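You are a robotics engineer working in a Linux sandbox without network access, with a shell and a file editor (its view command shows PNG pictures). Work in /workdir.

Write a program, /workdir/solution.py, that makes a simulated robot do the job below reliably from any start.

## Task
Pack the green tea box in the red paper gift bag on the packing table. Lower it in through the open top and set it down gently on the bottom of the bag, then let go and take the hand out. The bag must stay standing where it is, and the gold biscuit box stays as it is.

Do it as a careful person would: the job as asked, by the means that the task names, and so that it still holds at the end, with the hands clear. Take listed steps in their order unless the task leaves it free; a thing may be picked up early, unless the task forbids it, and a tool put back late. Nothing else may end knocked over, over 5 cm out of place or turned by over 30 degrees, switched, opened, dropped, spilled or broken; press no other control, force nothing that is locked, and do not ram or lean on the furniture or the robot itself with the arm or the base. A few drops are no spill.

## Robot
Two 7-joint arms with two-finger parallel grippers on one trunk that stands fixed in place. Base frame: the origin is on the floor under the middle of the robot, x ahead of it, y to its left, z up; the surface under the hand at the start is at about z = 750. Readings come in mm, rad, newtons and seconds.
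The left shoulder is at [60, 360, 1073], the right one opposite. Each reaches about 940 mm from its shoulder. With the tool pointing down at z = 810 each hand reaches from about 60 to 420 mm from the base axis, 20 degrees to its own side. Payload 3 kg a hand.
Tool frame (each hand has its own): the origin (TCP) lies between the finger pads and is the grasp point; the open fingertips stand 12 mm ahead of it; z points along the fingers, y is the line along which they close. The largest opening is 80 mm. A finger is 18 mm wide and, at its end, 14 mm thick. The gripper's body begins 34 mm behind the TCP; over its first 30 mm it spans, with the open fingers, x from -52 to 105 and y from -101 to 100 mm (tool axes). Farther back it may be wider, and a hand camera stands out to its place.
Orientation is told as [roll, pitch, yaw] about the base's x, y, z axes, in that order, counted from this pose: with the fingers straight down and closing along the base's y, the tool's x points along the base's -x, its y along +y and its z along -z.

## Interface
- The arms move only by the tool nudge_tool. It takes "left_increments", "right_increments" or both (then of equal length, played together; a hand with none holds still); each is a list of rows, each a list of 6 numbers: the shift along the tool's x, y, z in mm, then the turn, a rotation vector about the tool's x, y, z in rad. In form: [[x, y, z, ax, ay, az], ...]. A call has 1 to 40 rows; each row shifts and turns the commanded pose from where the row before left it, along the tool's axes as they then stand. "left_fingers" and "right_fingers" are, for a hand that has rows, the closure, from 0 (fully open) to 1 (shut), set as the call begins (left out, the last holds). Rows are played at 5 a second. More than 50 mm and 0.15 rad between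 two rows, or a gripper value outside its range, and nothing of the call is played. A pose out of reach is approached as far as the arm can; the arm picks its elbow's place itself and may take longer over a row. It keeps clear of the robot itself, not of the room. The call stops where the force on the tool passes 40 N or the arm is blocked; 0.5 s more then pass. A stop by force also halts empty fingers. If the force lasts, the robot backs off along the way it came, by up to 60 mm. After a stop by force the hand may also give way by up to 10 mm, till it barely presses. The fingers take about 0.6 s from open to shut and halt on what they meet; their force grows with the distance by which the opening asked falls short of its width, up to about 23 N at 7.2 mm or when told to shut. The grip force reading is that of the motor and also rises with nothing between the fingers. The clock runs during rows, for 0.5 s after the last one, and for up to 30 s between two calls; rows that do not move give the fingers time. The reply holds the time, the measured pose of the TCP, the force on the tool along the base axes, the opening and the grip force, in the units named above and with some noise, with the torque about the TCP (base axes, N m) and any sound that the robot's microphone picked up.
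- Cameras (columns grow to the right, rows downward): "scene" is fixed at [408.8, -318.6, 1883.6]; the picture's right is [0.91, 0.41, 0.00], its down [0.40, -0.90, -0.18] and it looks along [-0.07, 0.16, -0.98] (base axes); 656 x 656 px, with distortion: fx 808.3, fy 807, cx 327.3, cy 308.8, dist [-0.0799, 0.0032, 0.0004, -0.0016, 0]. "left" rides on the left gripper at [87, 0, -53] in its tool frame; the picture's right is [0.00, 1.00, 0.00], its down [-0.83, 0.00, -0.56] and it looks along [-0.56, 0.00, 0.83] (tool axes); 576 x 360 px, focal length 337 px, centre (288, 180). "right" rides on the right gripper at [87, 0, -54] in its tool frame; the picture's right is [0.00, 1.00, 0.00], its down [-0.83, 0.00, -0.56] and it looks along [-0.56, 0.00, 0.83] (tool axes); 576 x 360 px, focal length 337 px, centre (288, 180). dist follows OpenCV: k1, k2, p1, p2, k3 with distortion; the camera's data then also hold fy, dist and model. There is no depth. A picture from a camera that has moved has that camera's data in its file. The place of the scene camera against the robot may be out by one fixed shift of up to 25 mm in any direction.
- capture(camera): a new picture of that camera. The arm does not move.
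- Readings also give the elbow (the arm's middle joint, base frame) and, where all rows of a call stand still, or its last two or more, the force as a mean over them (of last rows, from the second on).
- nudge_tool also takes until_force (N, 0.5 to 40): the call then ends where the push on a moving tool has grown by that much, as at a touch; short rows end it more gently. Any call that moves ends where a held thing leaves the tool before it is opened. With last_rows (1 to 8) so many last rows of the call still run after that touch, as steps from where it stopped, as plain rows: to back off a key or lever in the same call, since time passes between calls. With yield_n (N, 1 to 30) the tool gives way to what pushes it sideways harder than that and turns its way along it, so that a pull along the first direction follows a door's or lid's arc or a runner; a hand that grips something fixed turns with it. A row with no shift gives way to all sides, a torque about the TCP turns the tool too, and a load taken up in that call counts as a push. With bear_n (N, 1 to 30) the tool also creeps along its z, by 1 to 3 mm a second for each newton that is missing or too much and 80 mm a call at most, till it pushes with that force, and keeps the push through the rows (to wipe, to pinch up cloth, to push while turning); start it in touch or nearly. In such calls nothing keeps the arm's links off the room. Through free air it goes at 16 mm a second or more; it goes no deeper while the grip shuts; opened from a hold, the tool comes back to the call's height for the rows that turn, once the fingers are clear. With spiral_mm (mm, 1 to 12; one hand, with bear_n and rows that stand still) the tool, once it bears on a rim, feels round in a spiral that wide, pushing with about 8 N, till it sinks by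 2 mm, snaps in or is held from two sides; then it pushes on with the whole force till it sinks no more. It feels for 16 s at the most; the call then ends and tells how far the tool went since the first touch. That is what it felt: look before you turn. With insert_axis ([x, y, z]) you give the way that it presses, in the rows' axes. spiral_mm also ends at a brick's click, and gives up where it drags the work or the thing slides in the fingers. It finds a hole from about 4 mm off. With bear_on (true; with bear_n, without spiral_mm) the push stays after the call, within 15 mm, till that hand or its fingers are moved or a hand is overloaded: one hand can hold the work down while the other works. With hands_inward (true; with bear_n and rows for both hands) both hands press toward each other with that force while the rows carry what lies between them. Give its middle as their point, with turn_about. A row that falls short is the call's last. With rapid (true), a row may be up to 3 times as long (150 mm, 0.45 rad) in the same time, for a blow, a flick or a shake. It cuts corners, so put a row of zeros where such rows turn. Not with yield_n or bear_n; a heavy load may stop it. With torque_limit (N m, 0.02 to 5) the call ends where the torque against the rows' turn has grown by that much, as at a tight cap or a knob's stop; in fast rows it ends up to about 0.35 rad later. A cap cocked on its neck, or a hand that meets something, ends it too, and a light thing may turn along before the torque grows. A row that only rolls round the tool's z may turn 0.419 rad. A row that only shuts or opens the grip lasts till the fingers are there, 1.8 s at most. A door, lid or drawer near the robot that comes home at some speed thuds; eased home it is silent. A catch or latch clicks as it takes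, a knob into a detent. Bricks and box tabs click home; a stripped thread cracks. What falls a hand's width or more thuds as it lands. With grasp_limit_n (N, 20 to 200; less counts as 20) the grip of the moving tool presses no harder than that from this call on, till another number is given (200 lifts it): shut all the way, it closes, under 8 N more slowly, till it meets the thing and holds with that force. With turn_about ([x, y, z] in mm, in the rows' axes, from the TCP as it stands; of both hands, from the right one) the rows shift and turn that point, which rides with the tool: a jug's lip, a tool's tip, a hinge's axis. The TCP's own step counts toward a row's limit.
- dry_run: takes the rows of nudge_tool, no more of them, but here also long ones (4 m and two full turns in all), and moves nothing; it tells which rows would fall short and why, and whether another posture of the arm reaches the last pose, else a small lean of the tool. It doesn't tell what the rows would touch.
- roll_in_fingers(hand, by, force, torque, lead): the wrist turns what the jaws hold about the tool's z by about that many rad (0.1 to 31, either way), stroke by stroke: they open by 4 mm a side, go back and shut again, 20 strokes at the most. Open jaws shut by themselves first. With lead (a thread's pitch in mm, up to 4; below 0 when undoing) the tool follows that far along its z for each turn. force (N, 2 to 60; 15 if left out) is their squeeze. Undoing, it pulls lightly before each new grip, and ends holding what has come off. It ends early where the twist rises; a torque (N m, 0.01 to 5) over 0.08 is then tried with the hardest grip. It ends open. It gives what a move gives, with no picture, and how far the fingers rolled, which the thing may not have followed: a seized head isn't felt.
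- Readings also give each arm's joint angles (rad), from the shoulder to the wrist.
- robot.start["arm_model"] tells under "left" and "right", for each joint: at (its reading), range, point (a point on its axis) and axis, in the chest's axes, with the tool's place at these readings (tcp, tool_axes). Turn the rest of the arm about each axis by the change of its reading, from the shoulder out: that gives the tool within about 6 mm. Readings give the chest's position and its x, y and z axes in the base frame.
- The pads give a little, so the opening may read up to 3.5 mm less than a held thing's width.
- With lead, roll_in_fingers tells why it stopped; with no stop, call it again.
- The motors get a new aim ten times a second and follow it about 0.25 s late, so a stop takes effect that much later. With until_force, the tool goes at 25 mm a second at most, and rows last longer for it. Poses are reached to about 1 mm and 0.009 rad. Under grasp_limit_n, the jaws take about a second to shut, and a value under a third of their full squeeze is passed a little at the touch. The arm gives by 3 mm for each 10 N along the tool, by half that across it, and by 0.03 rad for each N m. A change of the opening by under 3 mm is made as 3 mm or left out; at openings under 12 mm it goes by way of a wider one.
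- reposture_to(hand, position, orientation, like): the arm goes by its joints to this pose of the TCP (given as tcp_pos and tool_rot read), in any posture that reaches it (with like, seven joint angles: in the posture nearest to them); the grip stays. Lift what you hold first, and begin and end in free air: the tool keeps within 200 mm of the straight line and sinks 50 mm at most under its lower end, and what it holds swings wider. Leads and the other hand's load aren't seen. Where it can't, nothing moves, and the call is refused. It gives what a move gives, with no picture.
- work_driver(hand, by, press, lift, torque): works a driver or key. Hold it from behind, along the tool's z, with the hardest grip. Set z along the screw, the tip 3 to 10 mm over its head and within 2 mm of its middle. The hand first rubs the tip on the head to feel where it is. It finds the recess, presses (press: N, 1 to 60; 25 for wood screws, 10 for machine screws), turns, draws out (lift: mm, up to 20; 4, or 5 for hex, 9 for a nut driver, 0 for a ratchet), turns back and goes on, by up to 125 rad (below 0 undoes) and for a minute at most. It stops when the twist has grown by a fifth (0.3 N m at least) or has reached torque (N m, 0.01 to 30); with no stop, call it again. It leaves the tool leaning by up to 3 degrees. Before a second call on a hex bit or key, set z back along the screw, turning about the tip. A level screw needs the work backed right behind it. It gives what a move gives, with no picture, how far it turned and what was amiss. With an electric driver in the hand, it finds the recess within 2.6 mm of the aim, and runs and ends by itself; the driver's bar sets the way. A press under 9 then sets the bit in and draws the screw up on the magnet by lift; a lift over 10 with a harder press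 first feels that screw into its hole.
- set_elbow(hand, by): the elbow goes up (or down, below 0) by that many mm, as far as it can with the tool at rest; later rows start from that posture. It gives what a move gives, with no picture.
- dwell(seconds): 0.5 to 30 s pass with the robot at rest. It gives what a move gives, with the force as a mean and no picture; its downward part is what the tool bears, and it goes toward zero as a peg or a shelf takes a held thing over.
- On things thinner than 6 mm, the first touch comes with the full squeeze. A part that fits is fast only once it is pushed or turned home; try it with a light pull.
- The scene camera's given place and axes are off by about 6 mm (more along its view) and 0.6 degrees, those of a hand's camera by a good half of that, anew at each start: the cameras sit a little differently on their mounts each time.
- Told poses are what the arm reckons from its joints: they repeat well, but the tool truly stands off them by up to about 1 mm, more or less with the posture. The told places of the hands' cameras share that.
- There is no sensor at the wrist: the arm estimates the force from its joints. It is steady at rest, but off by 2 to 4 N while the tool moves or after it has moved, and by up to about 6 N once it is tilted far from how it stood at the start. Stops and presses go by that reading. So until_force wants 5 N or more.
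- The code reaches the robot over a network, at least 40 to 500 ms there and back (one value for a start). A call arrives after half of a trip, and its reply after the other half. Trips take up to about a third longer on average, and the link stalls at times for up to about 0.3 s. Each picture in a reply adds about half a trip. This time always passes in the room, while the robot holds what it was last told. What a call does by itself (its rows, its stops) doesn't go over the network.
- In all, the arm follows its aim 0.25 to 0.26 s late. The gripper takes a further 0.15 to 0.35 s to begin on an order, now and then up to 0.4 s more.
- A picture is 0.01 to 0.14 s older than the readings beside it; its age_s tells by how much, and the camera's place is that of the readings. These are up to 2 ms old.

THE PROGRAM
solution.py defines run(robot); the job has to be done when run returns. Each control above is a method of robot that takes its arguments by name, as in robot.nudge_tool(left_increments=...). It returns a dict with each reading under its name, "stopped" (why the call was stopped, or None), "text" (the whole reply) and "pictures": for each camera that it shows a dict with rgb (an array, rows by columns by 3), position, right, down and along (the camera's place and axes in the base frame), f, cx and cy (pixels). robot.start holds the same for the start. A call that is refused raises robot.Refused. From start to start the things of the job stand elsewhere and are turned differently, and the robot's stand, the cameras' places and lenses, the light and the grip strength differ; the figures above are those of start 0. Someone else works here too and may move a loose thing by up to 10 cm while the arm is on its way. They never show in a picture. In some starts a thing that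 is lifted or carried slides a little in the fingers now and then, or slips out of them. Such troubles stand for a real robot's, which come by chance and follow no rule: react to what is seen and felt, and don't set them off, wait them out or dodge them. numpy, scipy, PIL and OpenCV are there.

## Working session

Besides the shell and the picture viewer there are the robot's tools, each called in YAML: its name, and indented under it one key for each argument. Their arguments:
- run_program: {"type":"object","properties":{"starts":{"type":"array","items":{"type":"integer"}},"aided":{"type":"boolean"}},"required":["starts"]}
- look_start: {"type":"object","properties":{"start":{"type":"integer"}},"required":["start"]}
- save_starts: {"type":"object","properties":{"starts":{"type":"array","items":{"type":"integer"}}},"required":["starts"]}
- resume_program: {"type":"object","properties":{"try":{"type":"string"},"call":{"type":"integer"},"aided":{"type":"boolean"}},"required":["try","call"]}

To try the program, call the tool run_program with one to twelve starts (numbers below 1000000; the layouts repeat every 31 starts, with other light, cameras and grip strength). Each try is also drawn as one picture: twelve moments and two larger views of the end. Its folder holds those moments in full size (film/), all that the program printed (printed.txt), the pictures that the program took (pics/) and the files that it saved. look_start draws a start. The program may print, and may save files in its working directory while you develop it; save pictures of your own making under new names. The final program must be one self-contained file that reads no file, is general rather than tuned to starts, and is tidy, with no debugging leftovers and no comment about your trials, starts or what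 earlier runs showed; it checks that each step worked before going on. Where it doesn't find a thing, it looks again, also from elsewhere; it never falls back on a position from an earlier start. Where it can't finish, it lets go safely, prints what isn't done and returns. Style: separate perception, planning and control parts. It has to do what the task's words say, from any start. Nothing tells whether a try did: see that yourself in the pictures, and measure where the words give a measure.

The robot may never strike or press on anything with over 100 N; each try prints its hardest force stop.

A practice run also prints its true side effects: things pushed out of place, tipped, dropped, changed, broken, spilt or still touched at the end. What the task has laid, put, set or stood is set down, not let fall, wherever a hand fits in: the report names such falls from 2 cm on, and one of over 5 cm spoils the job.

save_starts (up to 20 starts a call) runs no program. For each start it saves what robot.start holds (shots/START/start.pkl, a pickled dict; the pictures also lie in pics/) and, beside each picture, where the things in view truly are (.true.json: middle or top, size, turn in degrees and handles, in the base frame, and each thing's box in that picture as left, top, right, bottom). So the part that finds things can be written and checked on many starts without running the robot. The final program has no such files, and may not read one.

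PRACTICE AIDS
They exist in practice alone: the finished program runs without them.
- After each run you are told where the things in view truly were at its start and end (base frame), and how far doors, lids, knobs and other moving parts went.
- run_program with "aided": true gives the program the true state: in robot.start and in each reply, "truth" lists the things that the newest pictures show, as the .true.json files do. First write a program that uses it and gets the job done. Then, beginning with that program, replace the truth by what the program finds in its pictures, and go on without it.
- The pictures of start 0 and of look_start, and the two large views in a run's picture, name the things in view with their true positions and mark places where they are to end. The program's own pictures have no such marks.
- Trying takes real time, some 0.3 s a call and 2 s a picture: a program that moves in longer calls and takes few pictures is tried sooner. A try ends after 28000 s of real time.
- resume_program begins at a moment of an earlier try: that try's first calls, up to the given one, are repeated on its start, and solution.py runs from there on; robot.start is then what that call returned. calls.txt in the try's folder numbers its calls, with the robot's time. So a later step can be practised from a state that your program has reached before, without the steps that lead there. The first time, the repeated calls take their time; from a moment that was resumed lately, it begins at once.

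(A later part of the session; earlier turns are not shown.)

```bash
cd /workdir; cat src/0_head.py src/1_perception.py
```

```text
"""Pack the green tea box in the red paper gift bag.

The hand with its camera is as wide as the bag's mouth, and the bag is deeper than the hand is long.
So the box is gripped near one upper corner with the hand leaning towards its camera: the lean keeps
the forearm above the rim and lets the hand enter one side after the other. It goes in beside the
cord handle, which hangs into the middle of the bag.

Lengths are in mm, angles in rad, places in the base frame. The parts: shapes, perception, planning,
control, and the job itself.
"""
from copy import copy
from dataclasses import dataclass, replace
from functools import cached_property
from itertools import islice, product

import cv2
import numpy as np
from scipy.ndimage import map_coordinates
from scipy.optimize import least_squares
from scipy.spatial.distance import cdist
from scipy.spatial.transform import Rotation

# ======================================================================================================
# Shapes
# ======================================================================================================

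HANDS = ("left", "right")
UP = np.array([0.0, 0.0, 1.0])
TABLE_Z = 750.0
RIM_Z = TABLE_Z + 296.0     # where the pale lining meets the red edge
BAG_SIZE = (368.0, 166.0, 305.0)

# Length, width and height of a box as it stands upright, lies on its narrow side or lies flat.
UPRIGHT, ON_SIDE, FLAT = (90.0, 45.0, 130.0), (130.0, 45.0, 90.0), (130.0, 90.0, 45.0)

# The rim from above, anticlockwise: x along the bag, y away from the robot. The ends are folded in.
HALF_RIM = np.array([[0, -73], [75, -70], [150, -68], [182, -69.5], [171.5, -35], [161, 0], [171.5, 35],
                     [182, 68.5], [150, 69.5], [75, 76], [0, 80.5]])
RIM_OUTLINE = np.vstack([HALF_RIM, HALF_RIM[-2:0:-1] * [-1, 1]])


def direction(angle):
    return np.array([np.cos(angle), np.sin(angle), 0.0])


def yaw_matrix(angle):
    return np.column_stack([direction(angle), direction(angle + np.pi / 2), UP])


def turn_matrix(vector):
    return cv2.Rodrigues(np.asarray(vector, float))[0]


def turn_vector(matrix):
    return Rotation.from_matrix(matrix).as_rotvec()


def azimuth(vector):
    return float(np.arctan2(vector[1], vector[0]))


def wrap(angle, period=2 * np.pi):
    return (angle + period / 2) % period - period / 2


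def at_height(point, z):
    return np.array([point[0], point[1], z], float)


def flat_distance(a, b):
    return float(np.hypot(a[0] - b[0], a[1] - b[1]))


@dataclass(frozen=True, eq=False)
class Frame:
    """A measured tool pose; the columns of axes are the tool's x, y and z."""
    point: np.ndarray
    axes: np.ndarray


@dataclass(frozen=True, eq=False)
class Pose:
    """A tool pose, told by how it differs from one with the fingers straight down.

    heading is the azimuth of the side that carries the camera; lean tilts the wrist to that side, and
    roll tilts it to the right of that.
    """
    point: np.ndarray
    heading: float
    lean: float
    roll: float = 0.0

    @property
    def axes(self):
        return yaw_matrix(self.heading) @ turn_matrix([0, self.lean, 0]) @ turn_matrix([np.pi + self.roll, 0, 0])

    @staticmethod
    def of(frame):
        heading, lean, roll = Rotation.from_matrix(frame.axes).as_euler("ZYX")
        return Pose(frame.point, heading, lean, wrap(roll - np.pi))

    def shifted(self, shift):
        return replace(self, point=self.point + shift)

    def raised_to(self, z):
        return replace(self, point=at_height(self.point, z))

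    def backed(self, distance):
        return self.shifted(-distance * self.axes[:, 2])

    def going_with(self, box, moved):
        """The pose that is to the moved box what this one is to the box."""
        turn = wrap(moved.yaw - box.yaw, np.pi)
        return replace(self, point=moved.centre + yaw_matrix(turn) @ (self.point - box.centre), heading=self.heading + turn)

    def towards(self, goal, share, swing):
        """That share of the way to the goal, on which the heading turns by swing in all."""
        return Pose(self.point + share * (goal.point - self.point), self.heading + share * swing,
                    self.lean + share * (goal.lean - self.lean), self.roll + share * (goal.roll - self.roll))

    def steps_to(self, goal, shift, turn):
        """Even steps to the goal, none longer than shift and turn; the heading takes the short way."""
        swing = wrap(goal.heading - self.heading)
        angle = np.linalg.norm([swing, goal.lean - self.lean, goal.roll - self.roll])
        count = max(1, int(np.ceil(max(np.linalg.norm(goal.point - self.point) / shift, angle / turn))))
        return [self.towards(goal, share, swing) for share in np.arange(1, count + 1) / count]


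@dataclass(frozen=True, eq=False)
class Block:
    """A cuboid; the columns of axes run along its length, width and height."""
    centre: np.ndarray
    axes: np.ndarray
    size: tuple

    SIGNS = np.array(list(product((-0.5, 0.5), repeat=3)))

    @staticmethod
    def resting(place, yaw, size):
        return Block(at_height(place, TABLE_Z + size[2] / 2), yaw_matrix(yaw), size)

    @property
    def yaw(self):
        return azimuth(self.axes[:, 0])

    @property
    def corners(self):
        return self.centre + (self.SIGNS * self.size) @ self.axes.T

    def distance(self, points):
        """Signed distance of points from the surface."""
        beyond = np.abs((points - self.centre) @ self.axes) - np.array(self.size) / 2
        return np.linalg.norm(np.maximum(beyond, 0), axis=-1) + np.minimum(beyond.max(axis=-1), 0)

    def seen_from(self, tool):
        """The same cuboid in the frame of a tool."""
        return Block((self.centre - tool.point) @ tool.axes, tool.axes.T @ self.axes, self.size)

    def carried_by(self, tool):
        """The inverse of seen_from."""
        return Block(tool.point + tool.axes @ self.centre, tool.axes @ self.axes, self.size)


@dataclass(frozen=True, eq=False)
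class Bag:
    """The standing bag: the middle of its rim and the direction of its length."""
    centre: np.ndarray
    yaw: float

    def point(self, along, across, height):
        return at_height(self.centre, TABLE_Z) + yaw_matrix(self.yaw) @ [along, across, height]

    @property
    def rim(self):
        return self.centre + RIM_OUTLINE @ yaw_matrix(self.yaw)[:, :2].T

    @property
    def rim_points(self):
        return np.linspace(self.rim, np.roll(self.rim, -1, axis=0), 8, endpoint=False).reshape(-1, 3)

    @property
    def block(self):
        return Block.resting(self.centre, self.yaw, BAG_SIZE)


def displacement(thing, other, radius):
    """How far the ends of a box or bag of that half length lie from those of the other."""
    return flat_distance(thing.centre, other.centre) + radius * abs(wrap(thing.yaw - other.yaw, np.pi))


# ======================================================================================================
# Perception
# ======================================================================================================

MOUNT_SPREAD = np.array([2.0, 2.0, 4.0, 0.002, 0.002, 0.004])   # how far a camera may sit off its told place
FINGER_LINE = 0.22        # a hand camera sees its own fingers below this many focal lengths under the centre
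GLOSS_SINE = 0.7          # a printed face shows the box's colour for sure only at a steeper angle than this
PAD_OUTLINE = np.array([[10, 0, 7.8], [10, 8.5, 7.8], [10, 8.5, -7], [10, 7.5, -7], [1, 7.5, -7]])
PAD_EDGES = ((0, 1), (1, 2), (3, 4))
WORKSPACE = ((100.0, 1200.0), (-1050.0, 1050.0))


class View:
    """One picture with its camera, and maps of the colours that matter."""

    def __init__(self, picture, on_hand, mount):
        self.origin = np.array(picture["position"], float)
        self.axes = Rotation.from_matrix(np.column_stack([picture[k] for k in ("right", "down", "along")])).as_matrix()
        self.mount = mount
        self.lens = np.array([[picture["f"], 0, picture["cx"]],
                              [0, picture.get("fy", picture["f"]), picture["cy"]], [0, 0, 1]], float)
        self.distortion = np.array(picture.get("dist", np.zeros(5)), float)
        self.height, self.width = picture["rgb"].shape[:2]
        self.free_rows = min(self.height, int(picture["cy"] + FINGER_LINE * picture["f"])) if on_hand else self.height

        light = np.log(cv2.GaussianBlur(picture["rgb"].astype(np.float32), (0, 0), 0.7) + 4)
        self.brightness = light[..., 1]
        self.redness, self.blueness = light[..., 0] - light[..., 1], light[..., 2] - light[..., 1]
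        wood = (np.abs(self.redness - 0.2) < 0.12) & (np.abs(self.blueness + 0.55) < 0.25)
        self.wood_blueness = float(np.median(self.blueness[wood])) if wood.sum() > 500 else -0.55
        self.magenta = self.redness + 0.5 * self.blueness
        vivid = np.clip(np.minimum(-self.magenta - 0.2, -self.redness + 0.05) / 0.4, 0, 1)
        in_glare = np.clip(np.minimum(-self.redness, 0.3 - self.blueness) / 0.25, 0, 1)
        near_vivid = cv2.dilate(cv2.erode((vivid > 0.5).astype(np.uint8), np.ones((3, 3))), np.ones((63, 63)))
        self.green = np.maximum(vivid, in_glare * near_vivid)
        self.gold = (np.clip((self.wood_blueness - self.blueness - 0.12) / 0.36, 0, 1)
                     * np.clip((0.65 - self.redness) / 0.2, 0, 1) * np.clip((self.redness + 0.05) / 0.15, 0, 1))
        self.red = (self.redness > 0.5) & (self.magenta > 0.2)
        self.paper = (self.blueness > -0.42) & (np.abs(self.redness - 0.03) < 0.15)
        self.warmth = np.clip(self.redness - 0.3 * self.blueness, 0, 0.9)

    def mounted(self, mount):
        view = copy(self)
        view.mount = mount
        return view

    def frame(self, mount=None):
        """The camera's origin and axes, corrected for how it sits on its mount."""
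        mount = self.mount if mount is None else mount
        return self.origin + self.axes @ mount[:3], self.axes @ turn_matrix(mount[3:])

    def project(self, points, mount=None):
        """Pixels of points; far outside the picture for what is behind or beside the camera."""
        origin, axes = self.frame(mount)
        local = (points - origin) @ axes
        x, y = np.clip(local[:, :2] / np.maximum(local[:, 2:], 1.0), -50, 50).T
        k1, k2, p1, p2, k3 = self.distortion
        r = np.minimum(x * x + y * y, 1.0)
        scale = 1 + r * (k1 + r * (k2 + r * k3))
        near = r < 1.0
        u = x * scale + near * (2 * p1 * x * y + p2 * (r + 2 * x * x))
        v = y * scale + near * (2 * p2 * x * y + p1 * (r + 2 * y * y))
        return np.column_stack([u, v]) * np.diag(self.lens)[:2] + self.lens[:2, 2] - 0.5

    def on_level(self, pixels, z):
        """Where the rays of the pixels meet the level z."""
        origin, axes = self.frame()
        flat = cv2.undistortPoints(np.reshape(pixels, (-1, 1, 2)) + 0.5, self.lens, self.distortion)[:, 0]
        rays = np.column_stack([flat, np.ones(len(flat))]) @ axes.T
        return origin + rays * ((z - origin[2]) / np.minimum(rays[:, 2:], -1e-3))

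    def shows(self, pixels, margin=0.0, rows=None):
        limit = np.array([self.width, rows or self.free_rows]) - 1 - margin
        return np.all((pixels >= margin) & (pixels <= limit), axis=-1)

    @staticmethod
    def sample(image, pixels):
        return map_coordinates(np.asarray(image, np.float32), [pixels[..., 1], pixels[..., 0]], order=1, mode="nearest")


def in_workspace(point):
    return all(low < value < high for value, (low, high) in zip(point, WORKSPACE))


def level_grid(cell, z, border=0.0):
    """Points all over the workspace at that height, by x and y."""
    xs, ys = (np.arange(low - border, high + border, cell) for low, high in WORKSPACE)
    return np.stack(np.meshgrid(xs, ys, [z], indexing="ij"), axis=-1)[:, :, 0]


# ---- Fitting outlines to edges -----------------------------------------------------------------------

@dataclass
class Outline:
    """Samples on the edges of a model, each a weighted mean of the model's vertices."""
    weights: np.ndarray
    pixels: np.ndarray
    normals: np.ndarray

    @staticmethod
    def of(view, vertices, edges, count):
        """Sample each edge (from, to, a point on its inner side) count(from, to) times; the normals point outward."""
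        weights, tangents, insides = [np.zeros((0, len(vertices)))], [np.zeros((0, 3))], [np.zeros((0, 3))]
        for a, b, inside in edges:
            share = np.linspace(0, 1, 2 * count(a, b) + 1)[1::2]
            rows = np.zeros((len(share), len(vertices)))
            rows[:, a], rows[:, b] = 1 - share, share
            weights.append(rows)
            tangents.append(np.tile(vertices[b] - vertices[a], (len(share), 1)))
            insides.append(np.tile(inside, (len(share), 1)))
        weights, tangents, insides = np.vstack(weights), np.vstack(tangents), np.vstack(insides)
        points = weights @ vertices
        pixels = view.project(points)
        normals = (view.project(points + 0.01 * tangents) - pixels)[:, ::-1] * [1, -1]
        normals /= np.linalg.norm(normals, axis=1, keepdims=True) + 1e-9
        inward = view.project(points + 0.01 * (insides - points)) - pixels
        normals *= -np.sign(np.sum(normals * inward, axis=1, keepdims=True))
        return Outline(weights, pixels, normals)

    def select(self, keep):
        return Outline(self.weights[keep], self.pixels[keep], self.normals[keep])

    def snapped(self, image, reach, least_step):
        """The samples moved along their normals to where the image rises most; those without an edge go."""
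        offsets = np.arange(-reach - 2, reach + 2.1, 0.5)
        line = self.pixels[:, None] + offsets[:, None] * self.normals[:, None]
        beside = self.normals[:, None, ::-1] * [1, -1]
        profile = sum(View.sample(image, line + k * beside) for k in (-1, 0, 1)) / 3
        step, offsets = profile[:, 6:] - profile[:, :-6], offsets[3:-3]
        best = np.argmax((step * (1 - 0.3 * np.abs(offsets) / reach))[:, 1:-1], axis=1) + 1
        before, peak, after = (step[np.arange(len(best)), best + k] for k in (-1, 0, 1))
        refined = offsets[best] + np.clip(0.25 * (after - before) / np.maximum(2 * peak - before - after, 1e-6), -0.5, 0.5)
        return Outline(self.weights, self.pixels + refined[:, None] * self.normals, self.normals).select(peak > least_step)

    def misfit(self, view, vertices, mount=None):
        return np.sum((view.project(self.weights @ vertices, mount) - self.pixels) * self.normals, axis=1)


def robust(misfit, scale):
    """Residuals whose squares grow only slowly beyond scale."""
    return np.sign(misfit) * scale * np.sqrt(np.log1p((misfit / scale) ** 2))


def solve(residuals, start, spread):
    """Least squares for a correction that is expected to stay within spread of zero."""
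    scaled = least_squares(lambda x: np.concatenate([residuals(x * spread), x]), start / spread, method="lm", max_nfev=400)
    return scaled.x * spread


# ---- The hand camera's place on its mount ------------------------------------------------------------

def fit_mount(view, tool, opening):
    """The correction to a hand camera's told place that puts the black finger pads where it sees them, or None."""
    pad = PAD_OUTLINE + [0, opening / 2, 0]
    pads = [tool.point + (pad * [1, side, 1]) @ tool.axes.T for side in (1, -1)]
    vertices = np.vstack(pads)
    edges = [(len(pad) * k + a, len(pad) * k + b, pads[k].mean(axis=0)) for k in (0, 1) for a, b in PAD_EDGES]
    outline = Outline.of(view, vertices, edges, lambda a, b: 12)

    def contrast(mount):
        pixels = view.project(outline.weights @ vertices, mount)
        outside, inside = (view.sample(view.brightness, pixels + k * outline.normals) for k in (4, -4))
        return np.clip(outside - inside, -0.7, 0.7).sum()

    across, along = np.arange(-7.5, 8, 1.5), np.arange(-12, 13, 3)
    mount = max((np.array([*shift, 0, 0, 0]) for shift in product(across, across, along)), key=contrast)
    for reach in (6, 4, 3):
        outline = Outline.of(view.mounted(mount), vertices, edges, lambda a, b: 12)
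        found = outline.select(view.shows(outline.pixels, 3, view.height)).snapped(view.brightness, reach, 0.2)
        mount = solve(lambda x: robust(found.misfit(view, vertices, x), reach / 4), mount, MOUNT_SPREAD)
    return mount if np.sum(np.abs(found.misfit(view, vertices, mount)) < 1.0) > 36 else None


# ---- Boxes -------------------------------------------------------------------------------------------

def faces_shown(view, block):
    """By corner and axis, whether that face is in sight, and whether it shows the box's colour for sure."""
    eye, size = (view.frame()[0] - block.centre) @ block.axes, np.array(block.size)
    ahead = 2 * Block.SIGNS * eye - size / 2
    return ahead > 0, ahead > (size == size.min()) * GLOSS_SINE * np.linalg.norm(eye)


def silhouette(view, block):
    """The edges of a box that bound its colour in the picture."""
    (in_sight, coloured), corners, edges = faces_shown(view, block), block.corners, []
    for a, (axis, step) in product(range(8), enumerate((4, 2, 1))):
        faces = [other for other in range(3) if other != axis and in_sight[a, other]]
        if not a & step and len(faces) == 1 and coloured[a, faces[0]]:
            edges.append((a, a + step, corners[coloured[:, faces[0]]].mean(axis=0)))
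    pixels = view.project(corners)
    return Outline.of(view, corners, edges, lambda a, b: int(np.clip(np.linalg.norm(pixels[a] - pixels[b]) / 3, 1, 120)))


def fit_block(view, colour, make_block, spread, reaches, rows=None):
    """Fit make_block(x) to the border of a colour; gives the block and how many samples were (matched, in view)."""
    x = np.zeros(len(spread))
    for reach in reaches:
        outline = silhouette(view, make_block(x))
        outline = outline.select(view.shows(outline.pixels, 3, rows))
        edges = outline.snapped(-colour, reach, 0.25)
        if len(edges.pixels) < 10:
            return make_block(x), 0, len(outline.pixels)
        x = solve(lambda y: robust(edges.misfit(view, make_block(y).corners), reach / 3), x, np.array(spread))
    block = make_block(x)
    return block, int(np.sum(np.abs(edges.misfit(view, block.corners)) < reaches[-1] / 2)), len(outline.pixels)


def drawn(view, block, faces):
    """The mask of where the picture would show those faces, each given as a choice of corners."""
    mask = np.zeros((view.height, view.width), np.uint8)
    corners = np.round(view.project(block.corners) * 8).astype(np.int32)
    for face in faces:
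        if face.any():
            cv2.fillConvexPoly(mask, cv2.convexHull(corners[face]), 1, shift=3)
    return mask[:view.free_rows] > 0


def overlap(view, block, blob):
    """How well a box and a patch of its colour cover each other, from 0 to 1."""
    coloured, whole = drawn(view, block, faces_shown(view, block)[1].T), drawn(view, block, [np.ones(8, bool)])
    blob = blob[:view.free_rows]
    return np.sum(whole & blob) / max(np.sum(coloured | blob), 1)


def colour_blobs(view, colour):
    """The patches of a colour that could be a box within reach, as (mask, middle pixel), the largest first."""
    mask = cv2.morphologyEx((colour > 0.5).astype(np.uint8), cv2.MORPH_OPEN, np.ones((3, 3)))
    mask = cv2.morphologyEx(mask, cv2.MORPH_CLOSE, np.ones((5, 5)))
    mask[view.free_rows:] = 0
    count, labels, stats, middles = cv2.connectedComponentsWithStats(mask)
    blobs = []
    for i in sorted(range(1, count), key=lambda i: -stats[i, cv2.CC_STAT_AREA]):
        place = view.on_level(middles[i], TABLE_Z + 70)[0]
        area = stats[i, cv2.CC_STAT_AREA] * (np.linalg.norm(place - view.origin) / view.lens[0, 0]) ** 2
        if in_workspace(place) and 1200 < area < 60000:
            blobs.append((labels == i, middles[i]))
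    return blobs[:4]


@dataclass
class Sighting:
    block: Block
    match: float      # 0 to 1: how well the cuboid explains the picture
    whole: bool       # all of it lies in the picture


def sight_box(view, colour, sizes):
    """The best explanation of a colour in the picture by a box resting on the table, or None."""
    sightings = []
    for (blob, middle), size in product(colour_blobs(view, colour), sizes):
        places = view.on_level(np.array([middle, middle]), TABLE_Z + size[2] * np.array([[0.6], [0.9]]))
        guesses = [Block.resting(place, yaw, size) for place in places for yaw in np.arange(0, np.pi, np.pi / 18)]
        for guess in sorted(guesses, key=lambda block: -overlap(view, block, blob))[:2]:
            sighting = refit_box(view, colour, guess)
            sighting.match = (sighting.match + overlap(view, sighting.block, blob)) / 2
            sightings.append(sighting)
    return max(sightings, key=lambda s: s.match, default=None)


def best_box(sightings, least_match):
    """The box of the best sighting that is good enough, or None; one that is cut off counts for less."""
    good = [sighting for sighting in sightings if sighting and sighting.match > least_match]
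    return max(good, key=lambda sighting: sighting.match + 0.3 * sighting.whole).block if good else None


def refit_box(view, colour, guess, reaches=(10, 6, 3)):
    """Fit the place and turn of a resting box, starting from a guess."""
    def moved(x):
        return Block.resting(guess.centre[:2] + x[:2], guess.yaw + x[2], guess.size)

    block, matched, in_view = fit_block(view, colour, moved, (20.0, 20.0, 0.3), reaches)
    return Sighting(block, matched / max(in_view, 30), bool(view.shows(view.project(block.corners), 2).all()))


def sight_held_box(view, tool, expected):
    """The box between the fingers, in the tool's frame, or None; it can only slide and swing in their plane."""
    def moved(x):
        swing = turn_matrix([0, x[3], 0])
        return Block(swing @ expected.centre + x[:3], swing @ expected.axes, expected.size).carried_by(tool)

    block, matched, in_view = fit_block(view, view.green, moved, (10.0, 3.0, 10.0, 0.2), (90, 60, 40, 20, 10, 6), view.height)
    return block.seen_from(tool) if matched > max(0.5 * in_view, 30) else None


# ---- The bag -----------------------------------------------------------------------------------------

def guess_bag(view):
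    """Search the level of the rim for a red line round a pale inside; gives (score, bag)."""
    cell, half = 6.0, 36
    grid = level_grid(cell, RIM_Z, 200.0)
    pixels = view.project(grid.reshape(-1, 3))
    seen = view.shows(pixels)

    ridge = cv2.morphologyEx(view.redness, cv2.MORPH_TOPHAT, np.ones((7, 7))) > 0.15
    red = (view.red | (ridge & (view.redness > 0.28))).astype(np.uint8)
    border = cv2.dilate(red, np.ones((7, 7))) & cv2.dilate(view.paper.astype(np.uint8), np.ones((9, 9)))
    line, inside = ((view.sample(image, pixels) * seen).reshape(grid.shape[:2]).astype(np.float32)
                    for image in (border, view.paper - 0.7 - view.red))
    line = cv2.GaussianBlur(cv2.dilate(line, np.ones((2, 2)), anchor=(0, 0)), (0, 0), 0.8)

    best = (-np.inf, None)
    for yaw in np.arange(0, np.pi, np.pi / 45):
        corners = np.round((RIM_OUTLINE @ yaw_matrix(yaw)[:2, :2].T / cell + half)[:, ::-1]).astype(np.int32)
        ring, area = np.zeros((2, 2 * half + 1, 2 * half + 1), np.float32)
        cv2.polylines(ring, [corners], True, 1)
        cv2.fillPoly(area, [corners], 1)
        score = cv2.filter2D(line, -1, ring / ring.sum()) + 0.6 * cv2.filter2D(inside, -1, area / area.sum())
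        if score.max() > best[0]:
            centre = grid[np.unravel_index(np.argmax(score), score.shape)]
            best = (float(score.max()), Bag(centre, yaw if direction(yaw + np.pi / 2) @ centre > 0 else yaw - np.pi))
    return best


@dataclass
class RimFit:
    bag: Bag
    match: float      # the share of the rim in view that was found where the fit has it
    length: float     # how much of the rim was found there
    ends: float       # how much of that lies on the folded ends, which fix the place along the bag


def fit_rim(view, guess, reaches=(14, 9, 5, 3), spacing=5.0):
    """Fit the bag's place to the line where its lining ends, starting from a guess."""
    def moved(x):
        return Bag(guess.centre + [x[0], x[1], 0], guess.yaw + x[2])

    hidden = cv2.dilate((view.green > 0.5).astype(np.uint8), np.ones((9, 9)))
    x = np.zeros(3)
    for reach in reaches:
        rim = moved(x).rim
        edges = [(i, (i + 1) % len(rim), rim.mean(axis=0)) for i in range(len(rim))]
        outline = Outline.of(view, rim, edges, lambda a, b: round(np.linalg.norm(rim[a] - rim[b]) / spacing))
        outline = outline.select(view.shows(outline.pixels, 4) & (view.sample(hidden, outline.pixels) < 0.5))
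        found = outline.snapped(view.warmth, reach, 0.1)
        if len(found.pixels) < 10:
            return RimFit(guess, 0.0, 0.0, 0.0)
        x = solve(lambda y: robust(found.misfit(view, moved(y).rim), reach / 3), x, np.array([30.0, 30.0, 0.2]))
    good = np.abs(found.misfit(view, moved(x).rim)) < 2.5
    on_ends = found.weights @ (np.abs(RIM_OUTLINE[:, 1]) < 60) > 0
    return RimFit(moved(x), good.sum() / len(outline.pixels), spacing * good.sum(), spacing * np.sum(good & on_ends))


# ---- The table ---------------------------------------------------------------------------------------

def plain_wood(view):
    """The mask of where a picture shows the table's wood, smooth and of the same hue as round about."""
    wood = (view.redness > 0.05) & (view.redness < 0.45) & (np.abs(view.blueness - view.wood_blueness) < 0.3)
    smooth = cv2.morphologyEx(view.brightness, cv2.MORPH_GRADIENT, np.ones((3, 3))) < 0.3
    hue = np.clip(128 + 400 * cv2.GaussianBlur(view.magenta, (0, 0), 2), 0, 255).astype(np.uint8)
    other_wood = cv2.morphologyEx(cv2.subtract(hue, cv2.medianBlur(hue, 71)), cv2.MORPH_OPEN, np.ones((9, 9))) > 18
    return cv2.erode((wood & smooth & ~other_wood).astype(np.uint8), np.ones((3, 3)))


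class Clutter:
    """Whatever may lie round the tea box: it fills the space, as high as small things get, that no picture sees through."""
    CELL, LEVELS = 5.0, TABLE_Z + np.array([0.0, 20.0, 35.0, 55.0, 85.0])

    def __init__(self, views, tea):
        grid = level_grid(self.CELL, TABLE_Z)
        points, woods = grid.reshape(-1, 3), [plain_wood(view) for view in views]
        self.corner, self.rooms = grid[0, 0, :2], []
        free = (tea.distance(points) < 20.0).reshape(grid.shape[:2]).astype(np.uint8)
        for level in self.LEVELS[:-1]:
            for view, wood in zip(views, woods):
                pixels = view.project(points + (level - TABLE_Z) * UP)
                free |= (view.shows(pixels) & (view.sample(wood, pixels) > 0.5)).reshape(free.shape)
            free = cv2.morphologyEx(cv2.morphologyEx(free, cv2.MORPH_CLOSE, np.ones((3, 3))), cv2.MORPH_OPEN, np.ones((5, 5)))
            patches = cv2.connectedComponents(free, connectivity=4)[1]
            free = (patches == patches.flat[np.argmin(tea.distance(points + UP))]).astype(np.uint8)
            self.rooms.append(self.CELL * cv2.distanceTransform(free, cv2.DIST_L2, 5))

    def distance(self, points):
        cells = (points[:, :2] - self.corner).T / self.CELL
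        return np.min([np.hypot(map_coordinates(room, cells, order=1), np.maximum(points[:, 2] - top, 0))
                       for room, top in zip(self.rooms, self.LEVELS[1:])], axis=0)
```

```bash
cd /workdir; sed -n 1,330p src/2_planning.py
```

```text
# ======================================================================================================
# Planning
# ======================================================================================================

FULL_OPENING = 80.0
CAMERA_IN_TOOL = np.array([87.0, 0.0, -54.0])
CAMERA_SLANT = np.radians(34.2)     # between the hand camera's view and the fingers
LOOK_AHEAD = np.radians(8.5)        # the middle of the picture's free part lies this far above its centre
TRAVEL_Z = RIM_Z + 45.0             # the lowest point of hand and load stays above this on the way
FLOORS = (TABLE_Z + 20.0, TABLE_Z + 150.0, TRAVEL_Z)    # a load goes no higher than it has to
PARKING_Z, PARKING_RADIUS = RIM_Z + 280.0, 320.0        # of an idle hand, from its shoulder
PILLAR_SIZE = (150.0, 150.0, 480.0)                     # what of an arm stays round its shoulder in any posture
STAND_OFF = 85.0                    # from where a grasp is checked, along the fingers
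RELEASE_OPENING = 56.0
AMPLE = 12.0                        # the room left to things that are not to be touched
MARGINS = ((AMPLE, 6.0), (1.0,), (-8.0,))               # less will do where things stand too close for more

PACKING_LEAN = np.radians(22.0)
PACKING_OFFSET, PACKING_DEPTH = 28.0, 9.0     # the grip's place: behind the box's middle, below its top
ENTRY_ALONG = 56.0                            # the hand passes between the cord handle and the bag's end

# The way in: the TCP's place across the bag, its height, and how much of an eased lean may still be left.
# The box enters in the middle, the hand steps back to let the camera in, then forward for its rear housing.
ENTRY = ((-28, 460, 1.0), (-28, 370, 0.8), (-28, 310, 0.45), (-51, 292, 0), (-51, 268, 0), (-39, 248, 0), (-39, 225, 0),
         (-43, 180, 0))

# Tipping a flat box up: one fingertip hooks behind it while the other presses on its top. Each row holds the
# box's turn, the hook's shift outward and upward from its circle round the front edge, and the hand's roll.
HOOK = np.array([0.0, -40.0, 12.0])
HOOK_BEARING, HOOK_RADIUS, PIVOT_AHEAD = np.radians(19.8), 95.7, 50.0
TIPPING = ((0, -13, 5, -9), (0, 0, 5, -9), (0, 0, -8.5, -9), (0, 0, -8.5, -9), (12, 0, -8.5, 3), (24, 0, -8, 15),
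           (36, 0, -5, 27), (48, 0, -1, 35), (60, 0, 0, 36), (72, 0, 2, 36), (86, 0, 6, 36))

# Dragging a box under the fingertips: they lean, so as to bear on it with an edge, and turn it only along a wide bend.
FINGERTIP = np.array([9.0, 0.0, 12.0])
DRAG_OPENING, DRAG_BEND = 64.0, 120.0

# Spheres (x, y, z, radius) in the tool's frame: palm, rear housing, camera and flange; one finger; the wrist.
HAND_SPHERES = np.array([*([0, y, z, 26] for y in (-76, -38, 0, 38, 76) for z in (-61, -88)),
                         [-40, 0, -65, 23], [92.5, 0, -68, 18.5], [55, 0, -85, 12], [0, 70, -133, 27], [0, -70, -133, 27],
                         [0, 0, -140, 46], [0, 0, -190, 50], [0, 0, -240, 50]], float)
FINGER_SPHERES = np.array([*([x, 7, z, 7] for x in (-3, 3) for z in (4, -7)), [0, 11, -19, 10], [0, 15, -31, 11]], float)
BOX_EDGES = np.array([p for p in product(np.linspace(-0.5, 0.5, 5), repeat=3) if np.sum(np.abs(p) == 0.5) > 1])


@dataclass
class Scene:
    bag: Bag = None
    tea: Block = None
    gold: Block = None
    clutter: Clutter = None

    @property
    def bystanders(self):
        """What no part of the robot may touch while it handles the tea box."""
        return [thing for thing in (self.bag and self.bag.block, self.gold, self.clutter) if thing]

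    @property
    def everything(self):
        return self.bystanders + [self.tea] * bool(self.tea)


def as_spheres(points):
    return np.column_stack([points, np.zeros(len(points))])


def edge_spheres(box):
    return as_spheres(box.centre + (BOX_EDGES * box.size) @ box.axes.T)


def hand_spheres(pose, opening):
    finger = FINGER_SPHERES + [0, opening / 2, 0, 0]
    spheres = np.vstack([HAND_SPHERES, finger, finger * [1, -1, 1, 1]])
    return np.column_stack([pose.point + spheres[:, :3] @ pose.axes.T, spheres[:, 3]])


def lowest(spheres):
    return np.min(spheres[:, 2] - spheres[:, 3])


def gap_to(spheres, obstacles):
    return min((np.min(obstacle.distance(spheres[:, :3]) - spheres[:, 3]) for obstacle in obstacles), default=np.inf)


def gap_between(spheres, others):
    return np.min(cdist(spheres[:, :3], others[:, :3]) - spheres[:, 3:] - others[:, 3])


def first_of(plans):
    return next(filter(None, plans), None)


# ---- One arm -----------------------------------------------------------------------------------------

class Chain:
    """The kinematics of one arm."""

    def __init__(self, hand, model, chest, joints, tool):
        self.hand, self.tool = hand, Frame(np.zeros(3), np.eye(3))
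        self.outward = 1.0 if hand == "left" else -1.0
        self.rest = np.array(model["at"], float)
        self.points = chest.point + np.array(model["point"]) @ chest.axes.T
        self.axes = np.array(model["axis"]) @ chest.axes.T
        self.axes /= np.linalg.norm(self.axes, axis=1, keepdims=True)
        self.low, self.high = (np.array(model["range"]) + [0.15, -0.15]).T
        self.middle = (self.low + self.high) / 2
        self.low[[3, 5]] = 0.62, 0.2        # a straight elbow or wrist can't follow a line
        self.pillars = [Block.resting(self.shoulder * [1, side, 1], 0.0, PILLAR_SIZE) for side in (1, -1)]
        moved = self.forward(joints)[2]
        self.tool = Frame((tool.point - moved.point) @ moved.axes, moved.axes.T @ tool.axes)

    @property
    def shoulder(self):
        return self.points[0]

    def forward(self, joints):
        """The points and axes of the joints, and the tool's frame."""
        turned, shift, points, axes = np.eye(3), np.zeros(3), [], []
        for point, axis, angle in zip(self.points, self.axes, joints - self.rest):
            points.append(turned @ point + shift)
            axes.append(turned @ axis)
            turn = turn_matrix(axes[-1] * angle)
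            turned, shift = turn @ turned, turn @ (shift - points[-1]) + points[-1]
        return np.array(points), np.array(axes), Frame(turned @ self.tool.point + shift, turned @ self.tool.axes)

    def track(self, joints, pose, length=500.0):
        """The nearest joints that give the pose, or None."""
        for _ in range(10):
            points, axes, tool = self.forward(joints)
            error = np.concatenate([(pose.point - tool.point) / length, cv2.Rodrigues(pose.axes @ tool.axes.T)[0][:, 0]])
            if np.linalg.norm(error) < 2e-3:
                return joints
            jacobian = np.hstack([np.cross(axes, tool.point - points) / length, axes]).T
            joints = joints + jacobian.T @ np.linalg.solve(jacobian @ jacobian.T + 1e-4 * np.eye(6), error)
        return None

    def link_spheres(self, joints):
        points, axes, _ = self.forward(joints)
        wrist, bulge = points[5], -78 * self.outward * axes[5]
        along_forearm = np.linspace(points[3], wrist, 5)[:-1] + np.outer([0, 0.2, 0.6, 0.9], bulge)
        centres = np.vstack([np.linspace(points[0], points[2], 4), along_forearm, wrist, wrist + bulge / 2, wrist + bulge])
        return np.column_stack([centres, [70] * 4 + [70, 60, 45, 42] + [52] * 3])


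@dataclass(frozen=True, eq=False)
class Stance:
    """An arm's state: where it is, how far its fingers are open and what they hold, in the tool's frame."""
    chain: Chain
    pose: Pose
    joints: np.ndarray
    opening: float = FULL_OPENING
    load: Block = None

    def tool_spheres(self, pose):
        """Hand and load, were the hand in that pose."""
        hand = hand_spheres(pose, self.opening)
        return np.vstack([hand, edge_spheres(self.load.carried_by(pose))]) if self.load else hand

    @cached_property
    def spheres(self):
        return np.vstack([self.tool_spheres(self.pose), self.chain.link_spheres(self.joints)])

    @property
    def room_to_pillars(self):
        return gap_to(self.spheres[:len(HAND_SPHERES)], self.chain.pillars)

    def above(self, pose, floor=TRAVEL_Z):
        """That pose, raised as far as hand and load need to be above the floor."""
        return pose.shifted(max(floor - lowest(self.tool_spheres(pose)), 0) * UP)


@dataclass
class Motion:
    start: Stance
    waypoints: list
    stances: list     # close together along the way

    @property
    def hand(self):
        return self.start.chain.hand

    @property
    def end(self):
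        return self.stances[-1]

    @property
    def spheres(self):
        return np.vstack([stance.spheres for stance in self.stances])

    def keeps_clear(self, obstacles, margin):
        """Whether it stays that far from each obstacle, or draws away from one that it begins nearer to."""
        for obstacle in obstacles:
            at_start = gap_to(self.start.spheres, [obstacle]) - 1.0
            for stance in self.stances:
                gone = flat_distance(stance.pose.point, self.start.pose.point)
                if gap_to(stance.spheres, [obstacle]) < min(margin, at_start + 0.1 * gone):
                    return False
        return (lowest(self.spheres) > TABLE_Z - 10.0
                and min(stance.room_to_pillars for stance in self.stances) > min(50.0, self.start.room_to_pillars - 1.0))


def follow(stance, waypoints):
    """The motion along the waypoints, or None if the arm can't make it."""
    low, high = np.minimum(stance.chain.low, stance.joints - 0.02), np.maximum(stance.chain.high, stance.joints + 0.02)
    stances = [stance]
    for waypoint in waypoints:
        for pose in stances[-1].pose.steps_to(waypoint, 25.0 if stance.load else 50.0, 0.25):
            joints = stance.chain.track(stances[-1].joints, pose)
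            if joints is None or np.any((joints < low) | (joints > high)):
                return None
            stances.append(replace(stance, pose=pose, joints=joints))
    return Motion(stance, list(waypoints), stances[1:])


def repostured(stance, swivel):
    """The same pose, reached from the arm's plainest posture with the upper arm turned by swivel; or None."""
    chain = stance.chain
    joints = np.array([azimuth(stance.pose.point - chain.shoulder) - swivel, 0.0, swivel, 1.6, 0.0, 1.5, chain.middle[6]])
    motion = follow(replace(stance, pose=Pose.of(chain.forward(joints)[2]), joints=joints), [stance.pose])
    return motion and motion.end


# ---- Free motions ------------------------------------------------------------------------------------

def plan_travel(stance, goal, obstacles, margin=AMPLE, floor=TRAVEL_Z):
    """Up to the floor, over and down to the goal, turning whichever way round the wrist allows."""
    start, end = stance.above(stance.pose, floor), stance.above(goal, floor)
    short = wrap(end.heading - start.heading)
    inward = at_height(stance.chain.shoulder - (start.point + end.point) / 2, 0)
    swings = [short] + [short - np.copysign(2 * np.pi, short)] * (floor >= TRAVEL_Z)
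    for detour, swing in product((0.0, 0.2, -0.3), swings):
        over = [start.towards(end, share, swing).shifted(np.sin(np.pi * share) * detour * inward) for share in np.linspace(0, 1, 7)]
        motion = follow(stance, [stance.above(pose, floor) for pose in over] + [goal])
        if motion and motion.keeps_clear(obstacles, margin):
            return motion
    return None


def can_leave(stance, way):
    """Whether the arm can go that way and then straight up."""
    return bool(follow(stance, way + [stance.above(way[-1])]))


def plan_stroke(stance, way, obstacles, margin):
    """The motion along that way, if it keeps clear and the arm can rise from its end."""
    motion = follow(stance, way)
    return motion if motion and motion.keeps_clear(obstacles, margin) and can_leave(motion.end, way[-1:]) else None


def plan_lift(stance, obstacles):
    """Take hand and load up over the bag's height, drifting away from whatever stands close."""
    def drifting(drift):
        clear = stance.pose.shifted(drift + 60 * UP)
        return [clear, stance.above(clear)]

    def crowding(drift):
        way = [stance.pose] + drifting(drift)
        gaps = [gap_to(stance.tool_spheres(pose), obstacles) for a, b in zip(way, way[1:]) for pose in a.steps_to(b, 25.0, 1.0)]
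        return np.sum(np.maximum(25.0 - np.array(gaps), 0) ** 2) + np.linalg.norm(drift)

    drifts = [np.zeros(3)] + [25.0 * direction(stance.pose.heading + k * np.pi / 4) for k in range(8)]
    return first_of(follow(stance, drifting(drift)) for drift in sorted(drifts, key=crowding)[:3])


def look_pose(target, heading, distance, slant):
    """The pose whose camera sees the target from that distance, and that far from straight above on its own side."""
    pose = Pose(target + distance * (np.cos(slant) * UP + np.sin(slant) * direction(heading)),
                heading, slant - CAMERA_SLANT + LOOK_AHEAD)
    return pose.shifted(-pose.axes @ CAMERA_IN_TOOL)


def plan_look(stances, target, headings, distance, obstacles):
    """A motion to see the target from as nearly above as an arm can; earlier stances are preferred."""
    for slants, stance in product(((0, -12, 12), (-24, 24, -36, 36)), stances):
        near_first = sorted(headings, key=lambda heading: abs(wrap(heading - stance.pose.heading)))
        for slant, heading in product(np.radians(slants), near_first):
            motion = plan_travel(stance, stance.above(look_pose(target, heading, distance, slant), TRAVEL_Z + 30), obstacles)
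            if motion:
                return motion
    return None


def plan_giving_way(idle, busy, swept, obstacles, margin=50.0):
    """The shortest motion that takes the idle arm out of the space that the busy one is going to sweep.

    The hand ends high and near its own shoulder, where no furniture stands; it rises last if the busy arm is above it.
    """
    shoulder = at_height(idle.chain.shoulder, PARKING_Z)
    bearing, needed = azimuth(idle.pose.point - shoulder), min(margin, gap_between(idle.spheres, busy.spheres)) - 10
    for swing, turn in product(idle.chain.outward * np.radians(np.arange(0, 130, 10)), (0.0, 1.0, -1.0)):
        pose = Pose(shoulder + PARKING_RADIUS * direction(bearing + swing), idle.pose.heading + swing + turn, 0.0)
        if gap_between(idle.tool_spheres(pose), swept) < margin + 30:
            continue
        for z in (PARKING_Z, idle.above(pose.raised_to(TRAVEL_Z)).point[2]):
            away = plan_travel(idle, pose.raised_to(z), obstacles)
            motion = away and follow(idle, away.waypoints + [pose])
            if motion and gap_between(motion.end.spheres, swept) > margin and gap_between(motion.spheres, busy.spheres) > needed:
                return motion
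    return None


# ---- Picking up and putting down ---------------------------------------------------------------------

@dataclass(frozen=True, eq=False)
class Grip:
    """How the fingers take a resting box across its width."""
    heading: float      # about the box's length, one way or the other
    lean: float
    offset: float       # of the TCP from the box's middle, away from the camera
    depth: float        # of the TCP below the box's top
    opening: float

    def on(self, box):
        heading = self.heading + wrap(box.yaw - self.heading, np.pi)
        top = box.centre + box.size[2] / 2 * UP
        return Pose(top - self.offset * direction(heading) - self.depth * UP, heading, self.lean)


@dataclass
class Pick:
    grip: Grip
    approach: Motion
    descent: Motion
    loaded: Stance


def hand_sweep(pose, opening):
    """The space that the open hand needs between a pose and its stand-off."""
    return np.vstack([hand_spheres(pose.backed(back), opening) for back in np.linspace(0, STAND_OFF, 7)])
```

```bash
cd /workdir; sed -n 330,640p src/2_planning.py
```

```text
def hand_fits(grip, scene, margin):
    spheres = hand_sweep(grip.on(scene.tea), grip.opening)
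    return gap_to(spheres, scene.bystanders) > margin and gap_to(spheres, [scene.tea]) > 2.0


def plan_pick(stance, grip, scene, margin):
    if not hand_fits(grip, scene, margin):
        return None
    pose = grip.on(scene.tea)
    approach = plan_travel(replace(stance, opening=grip.opening), pose.backed(STAND_OFF), scene.everything, margin)
    descent = approach and follow(approach.end, [pose])
    if not descent or not descent.keeps_clear(scene.bystanders, margin):
        return None
    return Pick(grip, approach, descent, replace(descent.end, opening=scene.tea.size[1], load=scene.tea.seen_from(pose)))


def resting_pose(pose, load):
    """That pose at the height at which the load touches the table."""
    return pose.shifted((TABLE_Z - load.carried_by(pose).corners[:, 2].min()) * UP)


def level_lean(pose, load):
    """The lean nearest to the pose's at which the load stands level."""
    height_axis = load.carried_by(pose).axes[:, 2]
    return pose.lean - wrap(np.arctan2(height_axis @ direction(pose.heading), height_axis[2]), np.pi / 2)


def as_resting(box):
    """A level box with its sides named as it rests."""
    upward = int(np.argmax(np.abs(box.axes[2])))
    length, width = sorted(set(range(3)) - {upward}, key=lambda axis: -box.size[axis])
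    return Block.resting(box.centre, azimuth(box.axes[:, length]), tuple(box.size[axis] for axis in (length, width, upward)))


def has_room_to_put(pose, load, obstacles, margin):
    resting = resting_pose(pose, load)
    return gap_to(np.vstack([hand_sweep(resting, RELEASE_OPENING), edge_spheres(load.carried_by(resting))]), obstacles) > margin


def plan_put(stance, pose, obstacles, margin, floor):
    """Carry the load to just above where it rests with the hand in that pose."""
    if not has_room_to_put(pose, stance.load, obstacles, margin):
        return None
    resting = resting_pose(pose, stance.load)
    motion = plan_travel(stance, resting.shifted(15 * UP), obstacles, margin, floor)
    return motion if motion and can_leave(replace(motion.end, load=None), [resting, resting.backed(STAND_OFF)]) else None


# ---- Into the bag ------------------------------------------------------------------------------------

@dataclass(frozen=True, eq=False)
class Entry:
    """One of the ways into the bag."""
    side: int           # towards which end
    twist: float        # turns the camera towards the bag's middle
    ease: float         # less lean above the bag, where the arm reaches less far

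    def waypoints(self, bag, lean=PACKING_LEAN):
        heading = bag.yaw + np.pi / 2 + self.side * self.twist
        return [Pose(bag.point(self.side * ENTRY_ALONG, across - 60 * np.sin(self.ease * share), height),
                     heading, lean - self.ease * share) for across, height, share in ENTRY]


@dataclass
class Packing:
    entry: Entry
    carry: Motion
    descent: Motion
    rim_gap: float      # between wrist and rim when the box stands on the bottom


def plan_packing(stance, scene):
    """Carry the held box over the bag and lower it to the bottom, by the plainest way that leaves the wrist room."""
    rim, packings = as_spheres(scene.bag.rim_points + 4 * UP), []
    for ease, twist in product(np.radians([0, 10, 20]), np.radians([5, 13])):
        for entry in (Entry(side, twist, ease) for side in (1, -1)):
            waypoints = entry.waypoints(scene.bag)
            carry = plan_travel(stance, waypoints[0], scene.bystanders)
            descent = carry and follow(carry.end, waypoints[1:] + [resting_pose(waypoints[-1], stance.load)])
            if descent:
                packings.append(Packing(entry, carry, descent, gap_between(stance.chain.link_spheres(descent.end.joints), rim)))
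        if any(packing.rim_gap > -4.0 for packing in packings):
            break
    return max((packing for packing in packings if packing.rim_gap > -10.0), key=lambda packing: packing.rim_gap, default=None)


def packing_grips(box):
    return [Grip(box.yaw + flip, PACKING_LEAN, PACKING_OFFSET, PACKING_DEPTH, opening)
            for opening, flip in product((70.0, 54.0), (0.0, np.pi))]


def packing_hands(stances, scene):
    """The hands that could lower the box into the bag from one of these stances."""
    box = Block.resting(np.zeros(2), 0.0, UPRIGHT)
    load = box.seen_from(packing_grips(box)[0].on(box))
    return [hand for hand in HANDS if any(plan_packing(replace(stance, opening=UPRIGHT[1], load=load), scene)
                                          for stance in stances if stance.chain.hand == hand)]


# ---- The next step -----------------------------------------------------------------------------------

@dataclass
class Pack:
    """Take the upright box into the bag."""
    pick: Pick
    lift: Motion


@dataclass
class Move:
    """Take the box and put it down with the hand in that pose."""
    pick: Pick
    pose: Pose


@dataclass
class Tip:
    """Turn the flat box, which is too wide to grip, onto its side."""
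    approach: Motion
    stroke: Motion
    after: Block


@dataclass
class Drag:
    """Slide the box over the table under the fingertips."""
    approach: Motion
    stroke: Motion
    after: Block


def shifting_grips(box):
    """Grips for taking the box elsewhere as it is, the plainest first, each with the lean at which it is let go."""
    holds = sorted(product((0, -20, 20, -35, 35, -50), (0, 18, -18, 35, -35)), key=lambda hold: abs(hold[0]) + abs(hold[1]))
    return [(Grip(box.yaw + flip, np.radians(lean), offset, depth, opening), np.radians(lean))
            for (opening, depth), (lean, offset), flip in product(((70.0, 14.0), (54.0, 9.0)), holds, (0.0, np.pi))]


def standing_grips(box):
    """Grips near one end of a box on its side, each with the lean at which the box then stands upright."""
    return [(Grip(box.yaw + flip, np.radians(lean), -np.sign(lean) * 45.0, 22.0, opening), np.radians(lean - np.sign(lean) * 90))
            for opening, lean, flip in product((70.0, 56.0), (-45, -55, -35, 35), (0.0, np.pi))]


def tipping_way(box, outward, side):
    pivot = at_height(box.centre, TABLE_Z) + PIVOT_AHEAD * direction(outward)
    way = []
    for turn, ahead, higher, roll in TIPPING:
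        bearing = HOOK_BEARING + np.radians(turn)
        hook = pivot + (ahead - HOOK_RADIUS * np.cos(bearing)) * direction(outward) + (higher + HOOK_RADIUS * np.sin(bearing)) * UP
        pose = Pose(hook, outward + side * np.pi / 2, 0.0, side * np.radians(roll))
        way.append(pose.shifted(-pose.axes @ (HOOK * [1, side, 1])))
    return way


def pressing_poses(box):
    """Poses in which both fingertips touch the middle of the box's top, the most upright first."""
    poses = [Pose(box.centre + box.size[2] / 2 * UP, box.yaw + bearing, lean)
             for lean, bearing in product(np.radians([15, -15, 30, -30, 45, -45]), np.radians(np.arange(90, 450, 30)))]
    return [pose.shifted(-pose.axes @ (FINGERTIP * [np.sign(pose.lean), 1, 1])) for pose in poses]


def sliding_path(box, goal):
    turn = wrap(goal.yaw - box.yaw, np.pi)
    return [Block.resting(box.centre + share * (goal.centre - box.centre), box.yaw + share * turn, box.size)
            for share in np.linspace(0, 1, 9)]


class StepPlanner:
    """Finds the step that takes the tea box on: from flat to its side, from there upright, from there into the bag.

    Where there is no room or no reach for that, the box is first shifted to a place that has both.
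    """

    def __init__(self, stances, packers):
        self.stances, self.packing_stances = stances, [stance for stance in stances if stance.chain.hand in packers]

    def next_step(self, scene):
        advance, shift = {UPRIGHT: (self.packing, self.shifting), ON_SIDE: (self.standing_up, self.shifting),
                          FLAT: (self.tipping, self.dragging)}[scene.tea.size]
        return first_of(plan(scene, margin) for margins in MARGINS for plan in (advance, shift) for margin in margins)

    def is_ready(self, scene):
        """Whether the box could be taken on from there with room to spare."""
        if scene.tea.size == ON_SIDE:
            return any(self.picks(standing_grips(scene.tea), scene, AMPLE + 5))
        return bool((self.packing if scene.tea.size == UPRIGHT else self.tipping)(scene, AMPLE + 5))

    @staticmethod
    def free_places(scene, size, stances):
        """Places on the bare table for a box of that size within easy reach of those arms; near and roomy ones first."""
        places = level_grid(30.0, TABLE_Z).reshape(-1, 3)
        reach = cdist(places[:, :2], [stance.chain.shoulder[:2] for stance in stances])
        room = np.min([thing.distance(places) for thing in scene.bystanders], axis=0) - np.hypot(*size[:2]) / 2
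        cost = np.linalg.norm(places - scene.tea.centre, axis=1) + 3 * np.maximum(60.0 - room, 0)
        usable = np.any((reach > 330) & (reach < 690), axis=1) & (room > 5.0)
        return places[usable][np.argsort(cost[usable])]

    def packing(self, scene, margin):
        for stance in self.packing_stances:
            grips = sorted(packing_grips(scene.tea), key=lambda grip: (-grip.opening, abs(wrap(grip.heading - stance.pose.heading))))
            for grip in grips:
                pick = plan_pick(stance, grip, scene, margin)
                lift = pick and plan_lift(pick.loaded, scene.bystanders)
                if lift and plan_packing(lift.end, scene):
                    return Pack(pick, lift)
        return None

    def picks(self, grips, scene, margin):
        """The first few picks from each stance with those grips, each with its lean for letting go."""
        for stance in self.stances:
            picks = ((plan_pick(stance, grip, scene, margin), lean) for grip, lean in grips)
            yield from islice((pair for pair in picks if pair[0]), 2)

    def endings(self, loaded, lean, scene):
        """Poses at which the held box can be let go, each with the scene that it leaves."""
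        size = as_resting(loaded.load.carried_by(replace(loaded.pose, lean=lean))).size
        next_grips = {UPRIGHT: packing_grips, ON_SIDE: lambda box: [grip for grip, _ in standing_grips(box)]}[size]
        for place, swing in product(self.free_places(scene, size, self.packing_stances)[:60], np.radians([0, 45, -45, 90, -90])):
            pose = Pose(np.zeros(3), loaded.pose.heading + swing, lean)
            pose = pose.shifted(place - at_height(loaded.load.carried_by(pose).centre, 0))
            after = replace(scene, tea=Block.resting(place, pose.heading, size))
            if (has_room_to_put(pose, loaded.load, scene.bystanders, AMPLE)
                    and any(hand_fits(grip, after, AMPLE + 5) for grip in next_grips(after.tea))):
                yield pose, after

    def moving(self, grips, scene, margin):
        for pick, lean in self.picks(grips, scene, margin):
            endings = list(islice(self.endings(pick.loaded, lean, scene), 30))
            for floor, (pose, after) in product(FLOORS, endings):
                if plan_put(pick.loaded, pose, scene.bystanders, AMPLE, floor) and self.is_ready(after):
                    return Move(pick, pose)
        return None

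    def shifting(self, scene, margin):
        return self.moving(shifting_grips(scene.tea), scene, margin)

    def standing_up(self, scene, margin):
        return self.moving(standing_grips(scene.tea), scene, margin)

    def can_follow(self, way):
        """Whether an arm in its plainest posture could go that way."""
        starts = (repostured(replace(stance, pose=way[0]), 0.0) for stance in self.stances[:len(HANDS)])
        return any(start and follow(start, way[1:]) for start in starts)

    def tipping(self, scene, margin):
        box = scene.tea
        landings = {outward: Block.resting(box.centre + (PIVOT_AHEAD + 30) * direction(outward), box.yaw, ON_SIDE)
                    for outward in (box.yaw + np.pi / 2, box.yaw - np.pi / 2)}
        room = {outward: gap_to(edge_spheres(landed), scene.bystanders) for outward, landed in landings.items()}
        for outward, side in product(sorted(room, key=room.get, reverse=True), (1, -1)):
            if room[outward] < max(margin, 1.0):
                continue
            way = tipping_way(box, outward, side)
            way = [way[0].shifted(STAND_OFF * UP), *way, way[-1].shifted(STAND_OFF * UP)]
            if gap_to(np.vstack([hand_spheres(pose, FULL_OPENING) for pose in way]), scene.bystanders) < margin or not self.can_follow(way):
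                continue
            for stance in self.stances:
                approach = plan_travel(replace(stance, opening=FULL_OPENING), way[0], scene.everything, margin)
                stroke = approach and plan_stroke(approach.end, way[1:], scene.bystanders, margin)
                if stroke:
                    return Tip(approach, stroke, landings[outward])
        return None

    def presses(self, scene, margin):
        """The first few ways from each stance to bring the fingertips over the box, each with the pose in which they touch."""
        poses = [pose for pose in pressing_poses(scene.tea) if gap_to(hand_sweep(pose, DRAG_OPENING), scene.bystanders) > margin]
        for stance in self.stances:
            start = replace(stance, opening=DRAG_OPENING)
            near_first = sorted(poses, key=lambda pose: 3 * abs(pose.lean) + abs(wrap(pose.heading - stance.pose.heading)))
            approaches = ((plan_travel(start, pose.backed(STAND_OFF), scene.everything, margin), pose)
                          for pose in near_first if self.can_follow([pose]))
            yield from islice((pair for pair in approaches if pair[0]), 3)

    def drag_goals(self, scene):
        """Where the box could slide to: first to where it can be taken on, then to where it has more room."""
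        box = scene.tea
        room_at = lambda block: gap_to(edge_spheres(block), scene.bystanders)
        needed, goals = min(AMPLE / 2, room_at(box) - 1.0), []
        for place, turn in product(self.free_places(scene, box.size, self.stances)[:150], np.radians([0, 30, -30, 60, -60, 89])):
            goal = Block.resting(place, box.yaw + turn, box.size)
            if flat_distance(place, box.centre) > 20 + DRAG_BEND * abs(turn) and min(map(room_at, sliding_path(box, goal)[1:])) > needed:
                goals.append(goal)
                if self.is_ready(replace(scene, tea=goal)):
                    yield goal
        yield from sorted((goal for goal in goals if room_at(goal) > room_at(box) + 15), key=room_at, reverse=True)[:20]

    def dragging(self, scene, margin):
        presses = list(self.presses(scene, margin))
        for goal in self.drag_goals(scene) if presses else ():
            for approach, pose in presses:
                way = [pose.going_with(scene.tea, box) for box in sliding_path(scene.tea, goal)]
                stroke = plan_stroke(approach.end, way + [way[-1].backed(STAND_OFF)], scene.bystanders, margin)
                if stroke:
                    return Drag(approach, stroke, goal)
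        return None
```

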